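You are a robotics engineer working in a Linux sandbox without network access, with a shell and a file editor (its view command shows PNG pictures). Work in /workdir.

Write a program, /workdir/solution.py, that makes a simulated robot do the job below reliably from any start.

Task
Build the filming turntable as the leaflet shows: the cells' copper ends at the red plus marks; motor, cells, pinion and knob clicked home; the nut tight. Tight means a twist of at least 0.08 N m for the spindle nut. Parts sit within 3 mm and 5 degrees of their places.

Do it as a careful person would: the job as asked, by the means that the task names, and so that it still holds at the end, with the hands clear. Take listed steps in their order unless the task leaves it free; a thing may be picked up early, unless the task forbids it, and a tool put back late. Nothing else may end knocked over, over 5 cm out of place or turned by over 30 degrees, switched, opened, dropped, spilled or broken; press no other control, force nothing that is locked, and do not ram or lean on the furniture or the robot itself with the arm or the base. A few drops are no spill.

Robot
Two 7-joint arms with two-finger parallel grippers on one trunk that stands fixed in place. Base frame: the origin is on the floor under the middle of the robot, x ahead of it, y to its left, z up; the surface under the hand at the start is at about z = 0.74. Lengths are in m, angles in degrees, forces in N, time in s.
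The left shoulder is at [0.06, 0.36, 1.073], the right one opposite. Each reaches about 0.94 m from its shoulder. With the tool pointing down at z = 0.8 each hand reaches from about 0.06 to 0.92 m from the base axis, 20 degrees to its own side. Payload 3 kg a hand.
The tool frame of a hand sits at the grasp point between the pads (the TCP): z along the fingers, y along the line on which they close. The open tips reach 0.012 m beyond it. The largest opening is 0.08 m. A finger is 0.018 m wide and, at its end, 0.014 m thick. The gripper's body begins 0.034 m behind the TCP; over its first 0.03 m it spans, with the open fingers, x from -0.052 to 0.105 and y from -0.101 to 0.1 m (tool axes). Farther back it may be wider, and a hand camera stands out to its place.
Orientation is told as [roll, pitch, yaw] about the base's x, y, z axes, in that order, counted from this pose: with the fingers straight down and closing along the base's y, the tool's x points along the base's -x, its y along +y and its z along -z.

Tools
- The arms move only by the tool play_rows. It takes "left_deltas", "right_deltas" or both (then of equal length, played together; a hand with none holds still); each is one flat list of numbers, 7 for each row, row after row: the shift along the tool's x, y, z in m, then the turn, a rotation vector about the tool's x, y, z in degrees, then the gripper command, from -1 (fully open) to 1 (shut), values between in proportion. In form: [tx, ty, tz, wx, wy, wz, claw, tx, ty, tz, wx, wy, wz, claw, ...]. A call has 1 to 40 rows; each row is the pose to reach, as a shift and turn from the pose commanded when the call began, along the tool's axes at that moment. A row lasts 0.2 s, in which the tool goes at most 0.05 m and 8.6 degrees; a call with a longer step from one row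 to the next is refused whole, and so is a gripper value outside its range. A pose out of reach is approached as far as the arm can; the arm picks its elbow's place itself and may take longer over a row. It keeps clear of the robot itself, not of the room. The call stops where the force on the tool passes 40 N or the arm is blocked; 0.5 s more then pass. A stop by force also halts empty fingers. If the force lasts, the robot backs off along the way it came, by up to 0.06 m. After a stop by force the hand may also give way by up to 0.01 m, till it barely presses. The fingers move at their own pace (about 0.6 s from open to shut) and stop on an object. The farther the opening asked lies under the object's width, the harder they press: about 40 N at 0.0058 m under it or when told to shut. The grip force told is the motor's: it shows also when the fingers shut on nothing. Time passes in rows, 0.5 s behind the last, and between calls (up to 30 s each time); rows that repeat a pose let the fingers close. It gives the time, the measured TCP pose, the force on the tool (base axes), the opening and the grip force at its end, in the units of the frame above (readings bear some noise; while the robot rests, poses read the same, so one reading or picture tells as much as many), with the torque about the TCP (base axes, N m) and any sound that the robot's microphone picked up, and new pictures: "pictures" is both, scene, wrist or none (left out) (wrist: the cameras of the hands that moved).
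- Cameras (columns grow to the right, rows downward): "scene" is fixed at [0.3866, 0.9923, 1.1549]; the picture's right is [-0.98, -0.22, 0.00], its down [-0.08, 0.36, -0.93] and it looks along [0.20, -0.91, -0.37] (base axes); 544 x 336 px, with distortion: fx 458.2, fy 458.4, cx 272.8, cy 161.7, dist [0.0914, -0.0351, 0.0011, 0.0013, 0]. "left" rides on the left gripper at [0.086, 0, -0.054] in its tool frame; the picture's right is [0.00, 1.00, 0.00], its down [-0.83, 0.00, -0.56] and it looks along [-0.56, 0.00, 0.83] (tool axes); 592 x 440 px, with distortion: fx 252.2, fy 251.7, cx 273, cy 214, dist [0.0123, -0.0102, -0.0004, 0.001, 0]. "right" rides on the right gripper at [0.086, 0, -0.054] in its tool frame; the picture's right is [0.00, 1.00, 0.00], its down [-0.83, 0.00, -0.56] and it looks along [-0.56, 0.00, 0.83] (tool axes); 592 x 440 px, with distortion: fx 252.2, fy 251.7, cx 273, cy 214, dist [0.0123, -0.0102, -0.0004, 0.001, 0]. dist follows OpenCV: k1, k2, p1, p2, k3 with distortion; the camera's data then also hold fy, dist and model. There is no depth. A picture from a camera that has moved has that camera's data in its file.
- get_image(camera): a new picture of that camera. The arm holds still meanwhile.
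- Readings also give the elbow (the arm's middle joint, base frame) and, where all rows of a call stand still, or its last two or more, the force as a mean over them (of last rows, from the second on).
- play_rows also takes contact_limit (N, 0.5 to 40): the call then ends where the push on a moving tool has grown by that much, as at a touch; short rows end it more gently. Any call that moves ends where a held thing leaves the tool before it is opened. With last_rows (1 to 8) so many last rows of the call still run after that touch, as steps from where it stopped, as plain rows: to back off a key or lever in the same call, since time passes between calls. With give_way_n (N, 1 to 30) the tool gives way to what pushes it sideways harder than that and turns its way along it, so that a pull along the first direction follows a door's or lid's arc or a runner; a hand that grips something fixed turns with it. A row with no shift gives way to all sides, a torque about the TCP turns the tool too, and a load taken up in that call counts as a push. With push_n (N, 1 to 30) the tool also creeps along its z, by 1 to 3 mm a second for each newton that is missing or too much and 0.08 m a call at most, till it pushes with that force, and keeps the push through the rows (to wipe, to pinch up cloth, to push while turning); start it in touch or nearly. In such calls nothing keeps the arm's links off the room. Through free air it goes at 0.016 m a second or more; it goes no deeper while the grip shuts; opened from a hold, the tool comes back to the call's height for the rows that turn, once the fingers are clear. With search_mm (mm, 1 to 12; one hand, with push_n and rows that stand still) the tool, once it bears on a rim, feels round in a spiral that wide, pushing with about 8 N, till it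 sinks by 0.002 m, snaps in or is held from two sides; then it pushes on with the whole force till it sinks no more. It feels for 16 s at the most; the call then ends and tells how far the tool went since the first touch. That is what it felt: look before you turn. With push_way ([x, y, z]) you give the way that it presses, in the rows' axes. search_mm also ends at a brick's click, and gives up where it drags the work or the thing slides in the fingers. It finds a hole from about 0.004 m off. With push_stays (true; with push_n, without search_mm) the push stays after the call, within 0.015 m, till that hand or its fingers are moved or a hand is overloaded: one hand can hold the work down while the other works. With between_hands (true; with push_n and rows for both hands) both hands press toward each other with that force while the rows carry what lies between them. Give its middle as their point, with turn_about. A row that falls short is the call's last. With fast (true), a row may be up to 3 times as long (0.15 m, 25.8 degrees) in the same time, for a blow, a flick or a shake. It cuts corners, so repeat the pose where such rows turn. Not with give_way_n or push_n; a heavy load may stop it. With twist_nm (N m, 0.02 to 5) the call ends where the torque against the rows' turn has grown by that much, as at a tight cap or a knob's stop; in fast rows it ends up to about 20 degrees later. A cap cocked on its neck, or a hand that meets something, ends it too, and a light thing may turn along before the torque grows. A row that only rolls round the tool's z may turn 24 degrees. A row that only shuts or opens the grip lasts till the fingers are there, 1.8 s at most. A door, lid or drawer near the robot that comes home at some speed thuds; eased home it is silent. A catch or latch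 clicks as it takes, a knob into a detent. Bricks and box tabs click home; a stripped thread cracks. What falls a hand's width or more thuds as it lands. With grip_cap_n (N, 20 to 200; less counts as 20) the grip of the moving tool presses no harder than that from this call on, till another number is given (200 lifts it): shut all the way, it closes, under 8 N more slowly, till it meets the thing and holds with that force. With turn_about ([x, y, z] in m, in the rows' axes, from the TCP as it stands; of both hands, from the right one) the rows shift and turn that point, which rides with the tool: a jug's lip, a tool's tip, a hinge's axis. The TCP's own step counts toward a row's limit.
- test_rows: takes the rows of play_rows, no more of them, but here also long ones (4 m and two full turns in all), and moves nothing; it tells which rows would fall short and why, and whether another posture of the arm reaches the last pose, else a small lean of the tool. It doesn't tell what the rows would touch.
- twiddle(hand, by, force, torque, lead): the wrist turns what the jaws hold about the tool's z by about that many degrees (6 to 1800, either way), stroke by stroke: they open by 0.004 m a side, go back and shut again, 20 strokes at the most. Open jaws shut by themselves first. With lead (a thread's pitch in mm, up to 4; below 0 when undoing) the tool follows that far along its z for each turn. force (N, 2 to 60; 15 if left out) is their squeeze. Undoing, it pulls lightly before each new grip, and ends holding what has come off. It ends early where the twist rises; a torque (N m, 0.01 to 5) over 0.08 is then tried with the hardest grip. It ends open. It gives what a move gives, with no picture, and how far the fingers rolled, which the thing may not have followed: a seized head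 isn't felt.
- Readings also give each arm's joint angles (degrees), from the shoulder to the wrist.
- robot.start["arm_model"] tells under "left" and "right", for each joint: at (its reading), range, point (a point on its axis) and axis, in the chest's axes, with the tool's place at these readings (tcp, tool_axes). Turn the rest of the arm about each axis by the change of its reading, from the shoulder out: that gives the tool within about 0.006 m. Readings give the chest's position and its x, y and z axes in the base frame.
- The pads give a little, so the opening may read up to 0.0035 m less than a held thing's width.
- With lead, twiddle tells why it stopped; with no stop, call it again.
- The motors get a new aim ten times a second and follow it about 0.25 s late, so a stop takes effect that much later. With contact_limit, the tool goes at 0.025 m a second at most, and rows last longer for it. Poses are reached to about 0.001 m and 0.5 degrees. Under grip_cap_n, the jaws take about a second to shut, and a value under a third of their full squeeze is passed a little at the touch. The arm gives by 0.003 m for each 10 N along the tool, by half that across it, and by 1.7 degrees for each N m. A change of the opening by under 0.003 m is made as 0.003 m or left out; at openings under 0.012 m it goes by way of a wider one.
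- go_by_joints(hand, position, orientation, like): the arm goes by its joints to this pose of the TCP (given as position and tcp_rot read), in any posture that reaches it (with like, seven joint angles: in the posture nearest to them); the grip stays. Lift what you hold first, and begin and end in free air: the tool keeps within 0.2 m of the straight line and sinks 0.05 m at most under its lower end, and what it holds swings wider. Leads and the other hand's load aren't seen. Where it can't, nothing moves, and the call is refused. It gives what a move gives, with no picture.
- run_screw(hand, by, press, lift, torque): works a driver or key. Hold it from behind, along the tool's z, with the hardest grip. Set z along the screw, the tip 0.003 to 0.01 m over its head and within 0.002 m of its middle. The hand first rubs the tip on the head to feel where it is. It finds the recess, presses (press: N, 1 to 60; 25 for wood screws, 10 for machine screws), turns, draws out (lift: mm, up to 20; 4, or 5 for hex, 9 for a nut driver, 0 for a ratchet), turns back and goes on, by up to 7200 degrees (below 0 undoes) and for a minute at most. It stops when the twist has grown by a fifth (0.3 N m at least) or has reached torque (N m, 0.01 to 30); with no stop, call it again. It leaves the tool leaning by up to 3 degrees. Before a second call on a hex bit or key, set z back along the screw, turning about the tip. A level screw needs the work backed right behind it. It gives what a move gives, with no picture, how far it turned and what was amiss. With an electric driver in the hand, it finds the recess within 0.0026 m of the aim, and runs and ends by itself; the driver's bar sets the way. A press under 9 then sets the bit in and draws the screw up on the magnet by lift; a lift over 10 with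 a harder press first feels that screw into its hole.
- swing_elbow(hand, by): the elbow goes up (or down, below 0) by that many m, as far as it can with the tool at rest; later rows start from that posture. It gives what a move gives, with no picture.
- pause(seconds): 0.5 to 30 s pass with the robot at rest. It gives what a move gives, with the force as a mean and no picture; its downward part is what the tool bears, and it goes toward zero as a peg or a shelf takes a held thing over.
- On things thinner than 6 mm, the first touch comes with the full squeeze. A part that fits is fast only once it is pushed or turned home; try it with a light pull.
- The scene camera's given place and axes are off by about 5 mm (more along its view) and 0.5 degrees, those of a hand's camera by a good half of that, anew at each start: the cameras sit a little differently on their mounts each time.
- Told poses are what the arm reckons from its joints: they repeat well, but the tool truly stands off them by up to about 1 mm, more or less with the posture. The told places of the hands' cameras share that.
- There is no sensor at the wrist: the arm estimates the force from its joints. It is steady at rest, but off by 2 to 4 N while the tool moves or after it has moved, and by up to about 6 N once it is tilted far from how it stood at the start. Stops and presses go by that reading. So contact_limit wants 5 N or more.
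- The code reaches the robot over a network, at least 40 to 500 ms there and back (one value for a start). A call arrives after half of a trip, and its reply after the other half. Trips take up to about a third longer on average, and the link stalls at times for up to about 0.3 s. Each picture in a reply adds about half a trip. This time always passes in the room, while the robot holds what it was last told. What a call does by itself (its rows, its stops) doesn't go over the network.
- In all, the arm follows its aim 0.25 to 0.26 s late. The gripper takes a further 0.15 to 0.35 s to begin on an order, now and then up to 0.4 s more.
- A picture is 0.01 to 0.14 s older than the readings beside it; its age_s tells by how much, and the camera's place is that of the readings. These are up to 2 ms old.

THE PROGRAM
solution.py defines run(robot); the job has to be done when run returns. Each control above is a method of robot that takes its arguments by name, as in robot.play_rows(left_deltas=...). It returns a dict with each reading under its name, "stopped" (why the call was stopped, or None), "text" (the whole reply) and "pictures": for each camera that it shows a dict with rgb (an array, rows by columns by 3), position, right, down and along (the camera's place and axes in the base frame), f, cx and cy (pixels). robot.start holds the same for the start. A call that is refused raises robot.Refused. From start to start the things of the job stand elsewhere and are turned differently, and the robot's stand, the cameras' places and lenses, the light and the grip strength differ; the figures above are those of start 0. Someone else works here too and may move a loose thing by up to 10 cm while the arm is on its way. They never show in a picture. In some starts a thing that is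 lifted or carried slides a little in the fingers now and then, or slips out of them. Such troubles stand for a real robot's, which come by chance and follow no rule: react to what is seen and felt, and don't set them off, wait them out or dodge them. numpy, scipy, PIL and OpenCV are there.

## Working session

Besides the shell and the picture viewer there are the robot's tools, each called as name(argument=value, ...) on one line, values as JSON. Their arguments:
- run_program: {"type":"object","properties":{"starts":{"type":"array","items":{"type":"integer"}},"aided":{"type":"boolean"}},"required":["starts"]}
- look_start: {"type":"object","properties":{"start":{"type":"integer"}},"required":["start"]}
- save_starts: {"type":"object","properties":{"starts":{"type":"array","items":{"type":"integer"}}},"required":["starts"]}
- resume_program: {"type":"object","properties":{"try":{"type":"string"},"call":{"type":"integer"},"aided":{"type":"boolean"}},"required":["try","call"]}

Start 0 reads:
time_s: 0.0
left_position: [0.6469, 0.2587, 1.0105]
left_tcp_rot: [0.0, 0.0, 0.0]
left_ft_force: [0.0, 0.0, 0.0]
left_torque: [0.0, 0.0, 0.0]
left_gripper_width: 0.08
left_grasp_force: 0.1
left_joint angles: [6.0, 11.6, 4.0, 112.8, -1.0, 55.7, 10.5]
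left_elbow: [0.2031, 0.339, 1.366]
right_position: [0.5165, -0.1676, 1.0663]
right_tcp_rot: [0.0, 0.0, 0.0]
right_ft_force: [0.0, 0.0, 0.0]
right_torque: [0.0, 0.0, 0.0]
right_gripper_width: 0.08
right_grasp_force: 0.1
right_joint angles: [16.8, -8.5, 5.8, 129.1, 1.0, 59.4, 22.1]
right_elbow: [0.0899, -0.342, 1.398]
chest position: [-0.0001, 0.0, 1.0731]
chest axes: [[1.0, 0.0, 0.0], [0.0, 1.0, 0.0], [0.0, 0.0, 1.0]]
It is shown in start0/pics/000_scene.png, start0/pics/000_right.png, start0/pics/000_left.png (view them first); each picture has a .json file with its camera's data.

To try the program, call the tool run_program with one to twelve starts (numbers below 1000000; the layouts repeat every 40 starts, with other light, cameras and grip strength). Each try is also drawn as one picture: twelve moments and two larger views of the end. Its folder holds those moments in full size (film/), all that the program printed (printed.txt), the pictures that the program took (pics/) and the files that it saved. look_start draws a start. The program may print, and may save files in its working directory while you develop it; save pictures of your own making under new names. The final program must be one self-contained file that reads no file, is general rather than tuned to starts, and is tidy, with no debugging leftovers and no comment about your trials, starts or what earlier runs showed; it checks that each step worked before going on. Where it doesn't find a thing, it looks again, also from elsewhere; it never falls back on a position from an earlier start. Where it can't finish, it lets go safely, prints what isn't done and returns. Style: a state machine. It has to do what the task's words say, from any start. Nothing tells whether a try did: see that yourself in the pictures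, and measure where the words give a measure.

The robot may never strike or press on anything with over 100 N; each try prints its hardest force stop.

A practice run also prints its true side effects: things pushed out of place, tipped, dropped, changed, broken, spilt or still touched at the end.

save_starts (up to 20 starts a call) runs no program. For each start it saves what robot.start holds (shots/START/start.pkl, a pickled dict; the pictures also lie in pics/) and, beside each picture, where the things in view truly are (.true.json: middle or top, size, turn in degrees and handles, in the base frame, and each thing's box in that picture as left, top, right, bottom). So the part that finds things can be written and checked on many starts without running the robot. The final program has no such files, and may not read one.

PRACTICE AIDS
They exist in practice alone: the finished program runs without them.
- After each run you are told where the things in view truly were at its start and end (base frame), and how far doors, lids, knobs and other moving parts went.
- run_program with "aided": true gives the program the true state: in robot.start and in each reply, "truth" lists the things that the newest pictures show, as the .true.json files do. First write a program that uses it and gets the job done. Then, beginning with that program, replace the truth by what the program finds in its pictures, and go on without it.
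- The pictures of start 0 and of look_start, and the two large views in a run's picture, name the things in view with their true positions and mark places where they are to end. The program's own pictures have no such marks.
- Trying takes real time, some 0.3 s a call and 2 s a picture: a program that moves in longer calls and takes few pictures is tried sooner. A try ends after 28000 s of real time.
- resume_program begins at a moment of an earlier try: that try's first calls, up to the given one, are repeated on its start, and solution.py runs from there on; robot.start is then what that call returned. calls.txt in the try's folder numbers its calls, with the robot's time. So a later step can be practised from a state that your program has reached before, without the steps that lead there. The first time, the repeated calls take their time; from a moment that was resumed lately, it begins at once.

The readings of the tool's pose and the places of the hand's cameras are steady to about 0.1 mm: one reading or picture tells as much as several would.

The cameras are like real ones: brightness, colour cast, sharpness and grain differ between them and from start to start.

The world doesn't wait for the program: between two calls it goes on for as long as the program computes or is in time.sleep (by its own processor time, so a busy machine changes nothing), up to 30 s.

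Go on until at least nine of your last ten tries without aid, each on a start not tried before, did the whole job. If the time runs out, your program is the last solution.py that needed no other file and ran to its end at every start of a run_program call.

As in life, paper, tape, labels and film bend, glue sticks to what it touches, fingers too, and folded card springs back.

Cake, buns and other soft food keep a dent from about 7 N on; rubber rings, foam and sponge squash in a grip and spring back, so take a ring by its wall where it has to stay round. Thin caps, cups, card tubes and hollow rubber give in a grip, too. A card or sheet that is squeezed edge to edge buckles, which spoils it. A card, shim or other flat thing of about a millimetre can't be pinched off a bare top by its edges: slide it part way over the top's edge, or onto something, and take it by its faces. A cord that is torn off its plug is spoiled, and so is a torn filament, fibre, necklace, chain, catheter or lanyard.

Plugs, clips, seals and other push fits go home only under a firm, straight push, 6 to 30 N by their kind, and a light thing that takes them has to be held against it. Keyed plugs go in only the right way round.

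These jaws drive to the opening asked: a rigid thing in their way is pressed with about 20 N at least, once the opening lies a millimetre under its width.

```bash
cd /workdir; ls -laR . | head -50; cat start0/pics/*.json; nproc; free -g; python3 -c "import cv2, scipy, numpy; print(cv2.__version__, scipy.__version__, numpy.__version__)"
```

```text
.:
total 16
drwxr-xr-x  4 agent agent 4096 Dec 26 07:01 .
drwxr-xr-x 22 root  root  4096 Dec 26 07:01 ..
drwxr-xr-x  2 agent agent 4096 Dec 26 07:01 pics
drwxr-xr-x  3 agent agent 4096 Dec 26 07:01 start0

./pics:
total 8
drwxr-xr-x 2 agent agent 4096 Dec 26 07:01 .
drwxr-xr-x 4 agent agent 4096 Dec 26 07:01 ..

./start0:
total 12
drwxr-xr-x 3 agent agent 4096 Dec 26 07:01 .
drwxr-xr-x 4 agent agent 4096 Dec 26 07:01 ..
drwxr-xr-x 2 agent agent 4096 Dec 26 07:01 pics

./start0/pics:
total 1052
drwxr-xr-x 2 agent agent   4096 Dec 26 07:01 .
drwxr-xr-x 3 agent agent   4096 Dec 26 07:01 ..
-rw-r--r-- 1 agent agent    273 Jan  1  1970 000_left.json
-rw-r--r-- 1 agent agent 408902 Jan  1  1970 000_left.png
-rw-r--r-- 1 agent agent    274 Jan  1  1970 000_right.json
-rw-r--r-- 1 agent agent 374976 Jan  1  1970 000_right.png
-rw-r--r-- 1 agent agent    277 Jan  1  1970 000_scene.json
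-rw-r--r-- 1 agent agent 267506 Jan  1  1970 000_scene.png
{"position": [0.5615, 0.2575, 1.0642], "right": [0.0004, 1.0, 0.0016], "down": [0.8268, -0.0011, 0.5624], "along": [0.5624, 0.0011, -0.8268], "f": 252.2, "cx": 273.0, "cy": 214.0, "fy": 251.7, "dist": [0.0123, -0.0102, -0.0004, 0.001, 0], "model": "radial", "age_s": 0.036}{"position": [0.4301, -0.1676, 1.1212], "right": [0.0012, 1.0, 0.0013], "down": [0.8268, -0.0016, 0.5625], "along": [0.5625, 0.0004, -0.8268], "f": 252.2, "cx": 273.0, "cy": 214.0, "fy": 251.7, "dist": [0.0123, -0.0102, -0.0004, 0.001, 0], "model": "radial", "age_s": 0.047}{"position": [0.3866, 0.9923, 1.1549], "right": [-0.9757, -0.2191, 0.0], "down": [-0.0816, 0.3634, -0.9281], "along": [0.2034, -0.9055, -0.3725], "f": 458.2, "cx": 272.8, "cy": 161.7, "fy": 458.4, "dist": [0.0914, -0.0351, 0.0011, 0.0013, 0], "model": "radial", "age_s": 0.058}2
               total        used        free      shared  buff/cache   available
Mem:               3           0           3           0           0           3
Swap:              0           0           0
4.12.0 1.16.1 2.3.5
```

View /workdir/start0/pics/000_scene.png

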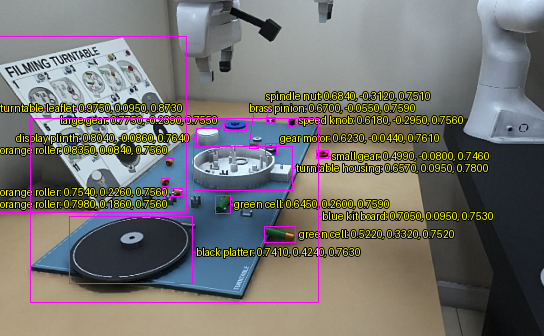

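View /workdir/start0/pics/000_right.png

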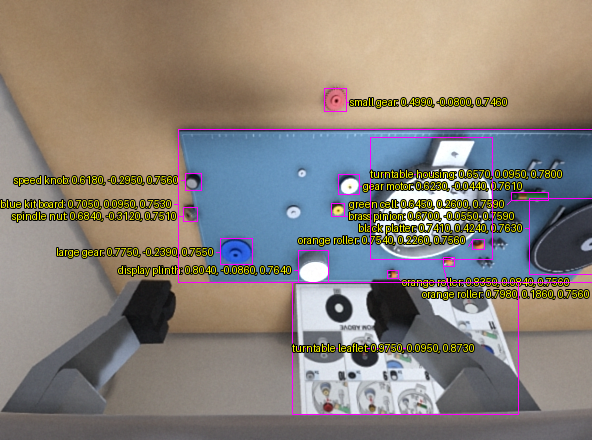

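View /workdir/start0/pics/000_left.png

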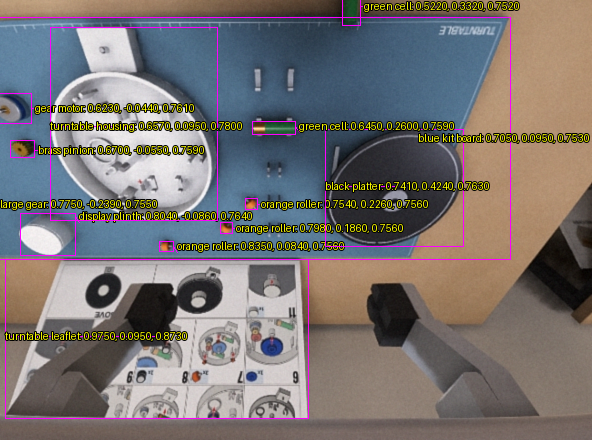

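save_starts(starts=[0,1,2,3,4,5,6,7,8,9,10,11,12,13,14,15,16,17,18,19])

```text
shots/0: start.pkl, pics/000_scene.true.json, pics/000_right.true.json, pics/000_left.true.json
shots/1: start.pkl, pics/000_scene.true.json, pics/000_right.true.json, pics/000_left.true.json
shots/2: start.pkl, pics/000_scene.true.json, pics/000_right.true.json, pics/000_left.true.json
shots/3: start.pkl, pics/000_scene.true.json, pics/000_right.true.json, pics/000_left.true.json
shots/4: start.pkl, pics/000_scene.true.json, pics/000_right.true.json, pics/000_left.true.json
shots/5: start.pkl, pics/000_scene.true.json, pics/000_right.true.json, pics/000_left.true.json
shots/6: start.pkl, pics/000_scene.true.json, pics/000_right.true.json, pics/000_left.true.json
shots/7: start.pkl, pics/000_scene.true.json, pics/000_right.true.json, pics/000_left.true.json
shots/8: start.pkl, pics/000_scene.true.json, pics/000_right.true.json, pics/000_left.true.json
shots/9: start.pkl, pics/000_scene.true.json, pics/000_right.true.json, pics/000_left.true.json
shots/10: start.pkl, pics/000_scene.true.json, pics/000_right.true.json, pics/000_left.true.json
shots/11: start.pkl, pics/000_scene.true.json, pics/000_right.true.json, pics/000_left.true.json
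shots/12: start.pkl, pics/000_scene.true.json, pics/000_right.true.json, pics/000_left.true.json
shots/13: start.pkl, pics/000_scene.true.json, pics/000_right.true.json, pics/000_left.true.json
shots/14: start.pkl, pics/000_scene.true.json, pics/000_right.true.json, pics/000_left.true.json
shots/15: start.pkl, pics/000_scene.true.json, pics/000_right.true.json, pics/000_left.true.json
shots/16: start.pkl, pics/000_scene.true.json, pics/000_right.true.json, pics/000_left.true.json
shots/17: start.pkl, pics/000_scene.true.json, pics/000_right.true.json, pics/000_left.true.json
shots/18: start.pkl, pics/000_scene.true.json, pics/000_right.true.json, pics/000_left.true.json
shots/19: start.pkl, pics/000_scene.true.json, pics/000_right.true.json, pics/000_left.true.json
```

look_start(start=1)

```text
time_s: 0.0
left_position: [0.5346, 0.2353, 1.0887]
left_tcp_rot: [0.0, 0.0, 0.0]
left_ft_force: [0.0, 0.0, 0.0]
left_torque: [0.0, 0.0, 0.0]
left_gripper_width: 0.0801
left_grasp_force: 0.0
left_joint angles: [8.3, -10.5, 6.1, 127.8, 1.3, 62.7, 13.8]
left_elbow: [0.081, 0.3478, 1.399]
right_position: [0.6346, -0.226, 1.0591]
right_tcp_rot: [0.0, 0.0, 0.0]
right_ft_force: [0.0, 0.0, 0.0]
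right_torque: [0.0, 0.0, 0.0]
right_gripper_width: 0.0801
right_grasp_force: 0.0
right_joint angles: [8.7, 7.8, 4.6, 110.4, -0.7, 61.8, 13.6]
right_elbow: [0.1819, -0.3351, 1.375]
chest position: [-0.0001, 0.0001, 1.073]
chest axes: [[1.0, 0.0004, 0.0], [-0.0004, 1.0, 0.0], [0.0, 0.0, 1.0]]
pictures: runs/002_start1/pics/000_scene.png, runs/002_start1/pics/000_right.png, runs/002_start1/pics/000_left.png
```

```bash
cd /workdir; ls -R shots/0 runs; cat shots/0/pics/000_scene.true.json; echo; python3 -c "
import pickle
d=pickle.load(open('shots/0/start.pkl','rb'))
for k,v in d.items():
    if k=='pictures':
        for c,p in v.items(): print(c,{a:(b if a!='rgb' else b.shape) for a,b in p.items()})
    else: print(k,repr(v))
"
```

```text
runs:
002_start1

runs/002_start1:
pics

runs/002_start1/pics:
000_left.json
000_left.png
000_right.json
000_right.png
000_scene.json
000_scene.png

shots/0:
pics
start.pkl

shots/0/pics:
000_left.json
000_left.png
000_left.true.json
000_right.json
000_right.png
000_right.true.json
000_scene.json
000_scene.png
000_scene.true.json
{"time_s": 0.0, "things": [{"name": "small gear", "centre": [0.499, -0.08, 0.746], "size": [0.027, 0.026, 0.012], "yaw": -61.0, "tilt": 0, "foot_top_z": [0.74, 0.752], "box": [316, 150, 328, 158]}, {"name": "large gear", "centre": [0.775, -0.239, 0.755], "size": [0.059, 0.059, 0.014], "yaw": 156.0, "tilt": 0, "foot_top_z": [0.748, 0.762], "box": [224, 121, 246, 130]}, {"name": "orange roller", "centre": [0.835, 0.084, 0.756], "size": [0.022, 0.016, 0.016], "yaw": -89.0, "tilt": 0, "foot_top_z": [0.748, 0.764], "box": [165, 158, 173, 167]}, {"name": "orange roller", "centre": [0.754, 0.226, 0.756], "size": [0.022, 0.016, 0.016], "yaw": -141.0, "tilt": 0, "foot_top_z": [0.748, 0.764], "box": [171, 188, 182, 196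]}, {"name": "orange roller", "centre": [0.798, 0.186, 0.756], "size": [0.022, 0.016, 0.016], "yaw": 147.0, "tilt": 0, "foot_top_z": [0.748, 0.764], "box": [161, 178, 169, 186]}, {"name": "black platter", "centre": [0.741, 0.424, 0.763], "size": [0.184, 0.184, 0.016], "yaw": -105.0, "tilt": 0, "foot_top_z": [0.755, 0.771], "box": [69, 216, 192, 283]}, {"name": "display plinth", "centre": [0.804, -0.086, 0.764], "size": [0.056, 0.056, 0.032], "yaw": -52.0, "tilt": 0, "foot_top_z": [0.748, 0.78], "box": [196, 128, 219, 147]}, {"name": "gear motor", "centre": [0.623, -0.044, 0.761], "size": [0.027, 0.027, 0.026], "yaw": 158.0, "tilt": 0, "foot_top_z": [0.748, 0.774], "box": [265, 143, 276, 155]}, {"name": "green cell", "centre": [0.522, 0.332, 0.752], "size": [0.048, 0.014, 0.014], "yaw": -176.0, "tilt": 11, "foot_top_z": [0.74, 0.763], "box": [264, 226, 295, 242]}, {"name": "green cell", "centre": [0.645, 0.26, 0.759], "size": [0.048, 0.014, 0.014], "yaw": -90.0, "tilt": 4, "foot_top_z": [0.751, 0.767], "box": [215, 195, 230, 213]}, {"name": "brass pinion", "centre": [0.67, -0.055, 0.759], "size": [0.017, 0.016, 0.009], "yaw": -90.0, "tilt": 0, "foot_top_z": [0.755, 0.764], "box": [249, 143, 258, 148]}, {"name": "speed knob", "centre": [0.618, -0.295, 0.756], "size": [0.022, 0.022, 0.016], "yaw": -97.0, "tilt": 0, "foot_top_z": [0.748, 0.764], "box": [288, 118, 295, 126]}, {"name": "spindle nut", "centre": [0.684, -0.312, 0.751], "size": [0.026, 0.025, 0.013], "yaw": -20.0, "tilt": 39, "foot_top_z": [0.735, 0.766], "box": [266, 117, 275, 122]}, {"name": "turntable housing", "centre": [0.657, 0.095, 0.78], "size": [0.18, 0.216, 0.065], "yaw": -90.0, "tilt": 0, "foot_top_z": [0.748, 0.813], "box": [193, 146, 292, 190]}, {"name": "blue kit board", "centre": [0.705, 0.095, 0.753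], "size": [0.8, 0.33, 0.027], "yaw": -90.0, "tilt": 0, "foot_top_z": [0.74, 0.767], "box": [30, 118, 318, 302]}, {"name": "turntable leaflet", "centre": [0.975, 0.095, 0.873], "size": [0.42, 0.193, 0.265], "yaw": -90.0, "tilt": 0, "foot_top_z": [0.74, 1.005], "box": [-5, 36, 186, 212]}]}
stopped None
text 'time_s: 0.0\nleft_position: [0.6469, 0.2587, 1.0105]\nleft_tcp_rot: [0.0, 0.0, 0.0]\nleft_ft_force: [0.0, 0.0, 0.0]\nleft_torque: [0.0, 0.0, 0.0]\nleft_gripper_width: 0.08\nleft_grasp_force: 0.1\nleft_joint angles: [6.0, 11.6, 4.0, 112.8, -1.0, 55.7, 10.5]\nleft_elbow: [0.2031, 0.339, 1.366]\nright_position: [0.5165, -0.1676, 1.0663]\nright_tcp_rot: [0.0, 0.0, 0.0]\nright_ft_force: [0.0, 0.0, 0.0]\nright_torque: [0.0, 0.0, 0.0]\nright_gripper_width: 0.08\nright_grasp_force: 0.1\nright_joint angles: [16.8, -8.5, 5.8, 129.1, 1.0, 59.4, 22.1]\nright_elbow: [0.0899, -0.342, 1.398]\nchest position: [-0.0001, 0.0, 1.0731]\nchest axes: [[1.0, 0.0, 0.0], [0.0, 1.0, 0.0], [0.0, 0.0, 1.0]]'
time_s 0.0
left_position [0.6469, 0.2587, 1.0105]
left_tcp_rot [0.0, 0.0, 0.0]
left_ft_force [0.0, 0.0, 0.0]
left_torque [0.0, 0.0, 0.0]
left_gripper_width 0.08
left_grasp_force 0.1
left_joint angles [6.0, 11.6, 4.0, 112.8, -1.0, 55.7, 10.5]
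left_elbow [0.2031, 0.339, 1.366]
right_position [0.5165, -0.1676, 1.0663]
right_tcp_rot [0.0, 0.0, 0.0]
right_ft_force [0.0, 0.0, 0.0]
right_torque [0.0, 0.0, 0.0]
right_gripper_width 0.08
right_grasp_force 0.1
right_joint angles [16.8, -8.5, 5.8, 129.1, 1.0, 59.4, 22.1]
right_elbow [0.0899, -0.342, 1.398]
chest position [-0.0001, 0.0, 1.0731]
chest axes [[1.0, 0.0, 0.0], [0.0, 1.0, 0.0], [0.0, 0.0, 1.0]]
scene {'position': array([0.3866, 0.9923, 1.1549]), 'right': array([-0.9757, -0.2191,  0.    ]), 'down': array([-0.0816,  0.3634, -0.9281]), 'along': array([ 0.2034, -0.9055, -0.3725]), 'f': 458.2, 'cx': 272.8, 'cy': 161.7, 'fy': 458.4, 'dist': array([ 0.0914, -0.0351,  0.0011,  0.0013,  0.    ]), 'model': 'radial', 'age_s': 0.058, 'rgb': (336, 544, 3)}
right {'position': array([ 0.4301, -0.1676,  1.1212]), 'right': array([0.0012, 1.    , 0.0013]), 'down': array([ 0.8268, -0.0016,  0.5625]), 'along': array([ 5.625e-01,  4.000e-04, -8.268e-01]), 'f': 252.2, 'cx': 273.0, 'cy': 214.0, 'fy': 251.7, 'dist': array([ 0.0123, -0.0102, -0.0004,  0.001 ,  0.    ]), 'model': 'radial', 'age_s': 0.047, 'rgb': (440, 592, 3)}
left {'position': array([0.5615, 0.2575, 1.0642]), 'right': array([4.0e-04, 1.0e+00, 1.6e-03]), 'down': array([ 0.8268, -0.0011,  0.5624]), 'along': array([ 0.5624,  0.0011, -0.8268]), 'f': 252.2, 'cx': 273.0, 'cy': 214.0, 'fy': 251.7, 'dist': array([ 0.0123, -0.0102, -0.0004,  0.001 ,  0.    ]), 'model': 'radial', 'age_s': 0.036, 'rgb': (440, 592, 3)}
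arm_model {'left': {'at': [6.0, 11.57, 4.01, 112.81, -0.98, 55.66, 10.49], 'range': [[-164.0, 164.0], [-99.0, 99.0], [-164.0, 164.0], [6.0, 174.0], [-164.0, 164.0], [-33.0, 179.0], [-209.0, 119.0]], 'point': [[0.06, 0.36, 0.0], [0.06, 0.36, 0.0], [0.123, 0.3534, 0.3096], [0.2026, 0.3392, 0.2931], [0.5604, 0.2745, 0.1446], [0.5604, 0.2745, 0.1446], [0.6469, 0.2585, 0.0376]], 'axis': [[0.0, 0.0, -1.0], [0.1045, 0.9945, 0.0], [-0.1994, 0.021, -0.9797], [0.1724, 0.9849, -0.014], [-0.8119, 0.1501, 0.5642], [0.1819, 0.9833, 0.0001], [0.0, -0.0001, 1.0]], 'slides': [False, False, False, False, False, False, False], 'tcp': [0.6469, 0.2585, -0.0624], 'tool_axes': [[-1.0, -0.0001, 0.0], [-0.0001, 1.0, 0.0001], [0.0, 0.0001, -1.0]]}, 'right': {'at': [16.8, -8.53, 5.85, 129.06, 1.0, 59.44, 22.11], 'range': [[-164.0, 164.0], [-99.0, 99.0], [-164.0, 164.0], [6.0, 174.0], [-164.0, 164.0], [-33.0, 179.0], [-209.0, 119.0]], 'point': [[0.06, -0.36, 0.0], [0.06, -0.36, 0.0], [0.0151, -0.3735, 0.3125], [0.0904, -0.342, 0.3247], [0.4351, -0.2007, 0.2004], [0.4351, -0.2007, 0.2004], [0.5167, -0.1676, 0.0934]], 'axis': [[0.0, 0.0, 1.0], [-0.2891, 0.9573, 0.0], [-0.142, -0.0429, 0.9889], [-0.3841, 0.9232, -0.0151], [0.7979, 0.3236, -0.5086], [-0.3759, 0.9267, -0.0001], [0.0, -0.0001, -1.0]], 'slides': [False, False, False, False, False, False, False], 'tcp': [0.5167, -0.1676, -0.0066], 'tool_axes': [[-1.0, 0.0005, 0.0], [0.0005, 1.0, -0.0001], [0.0, -0.0001, -1.0]]}}
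```

save_starts(starts=[20,21,22,23,24,25,26,27,28,29,30,31,32,33,34,35,36,37,38,39])

```text
shots/20: start.pkl, pics/000_scene.true.json, pics/000_right.true.json, pics/000_left.true.json
shots/21: start.pkl, pics/000_scene.true.json, pics/000_right.true.json, pics/000_left.true.json
shots/22: start.pkl, pics/000_scene.true.json, pics/000_right.true.json, pics/000_left.true.json
shots/23: start.pkl, pics/000_scene.true.json, pics/000_right.true.json, pics/000_left.true.json
shots/24: start.pkl, pics/000_scene.true.json, pics/000_right.true.json, pics/000_left.true.json
shots/25: start.pkl, pics/000_scene.true.json, pics/000_right.true.json, pics/000_left.true.json
shots/26: start.pkl, pics/000_scene.true.json, pics/000_right.true.json, pics/000_left.true.json
shots/27: start.pkl, pics/000_scene.true.json, pics/000_right.true.json, pics/000_left.true.json
shots/28: start.pkl, pics/000_scene.true.json, pics/000_right.true.json, pics/000_left.true.json
shots/29: start.pkl, pics/000_scene.true.json, pics/000_right.true.json, pics/000_left.true.json
shots/30: start.pkl, pics/000_scene.true.json, pics/000_right.true.json, pics/000_left.true.json
shots/31: start.pkl, pics/000_scene.true.json, pics/000_right.true.json, pics/000_left.true.json
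shots/32: start.pkl, pics/000_scene.true.json, pics/000_right.true.json, pics/000_left.true.json
shots/33: start.pkl, pics/000_scene.true.json, pics/000_right.true.json, pics/000_left.true.json
shots/34: start.pkl, pics/000_scene.true.json, pics/000_right.true.json, pics/000_left.true.json
shots/35: start.pkl, pics/000_scene.true.json, pics/000_right.true.json, pics/000_left.true.json
shots/36: start.pkl, pics/000_scene.true.json, pics/000_right.true.json, pics/000_left.true.json
shots/37: start.pkl, pics/000_scene.true.json, pics/000_right.true.json, pics/000_left.true.json
shots/38: start.pkl, pics/000_scene.true.json, pics/000_right.true.json, pics/000_left.true.json
shots/39: start.pkl, pics/000_scene.true.json, pics/000_right.true.json, pics/000_left.true.json
```

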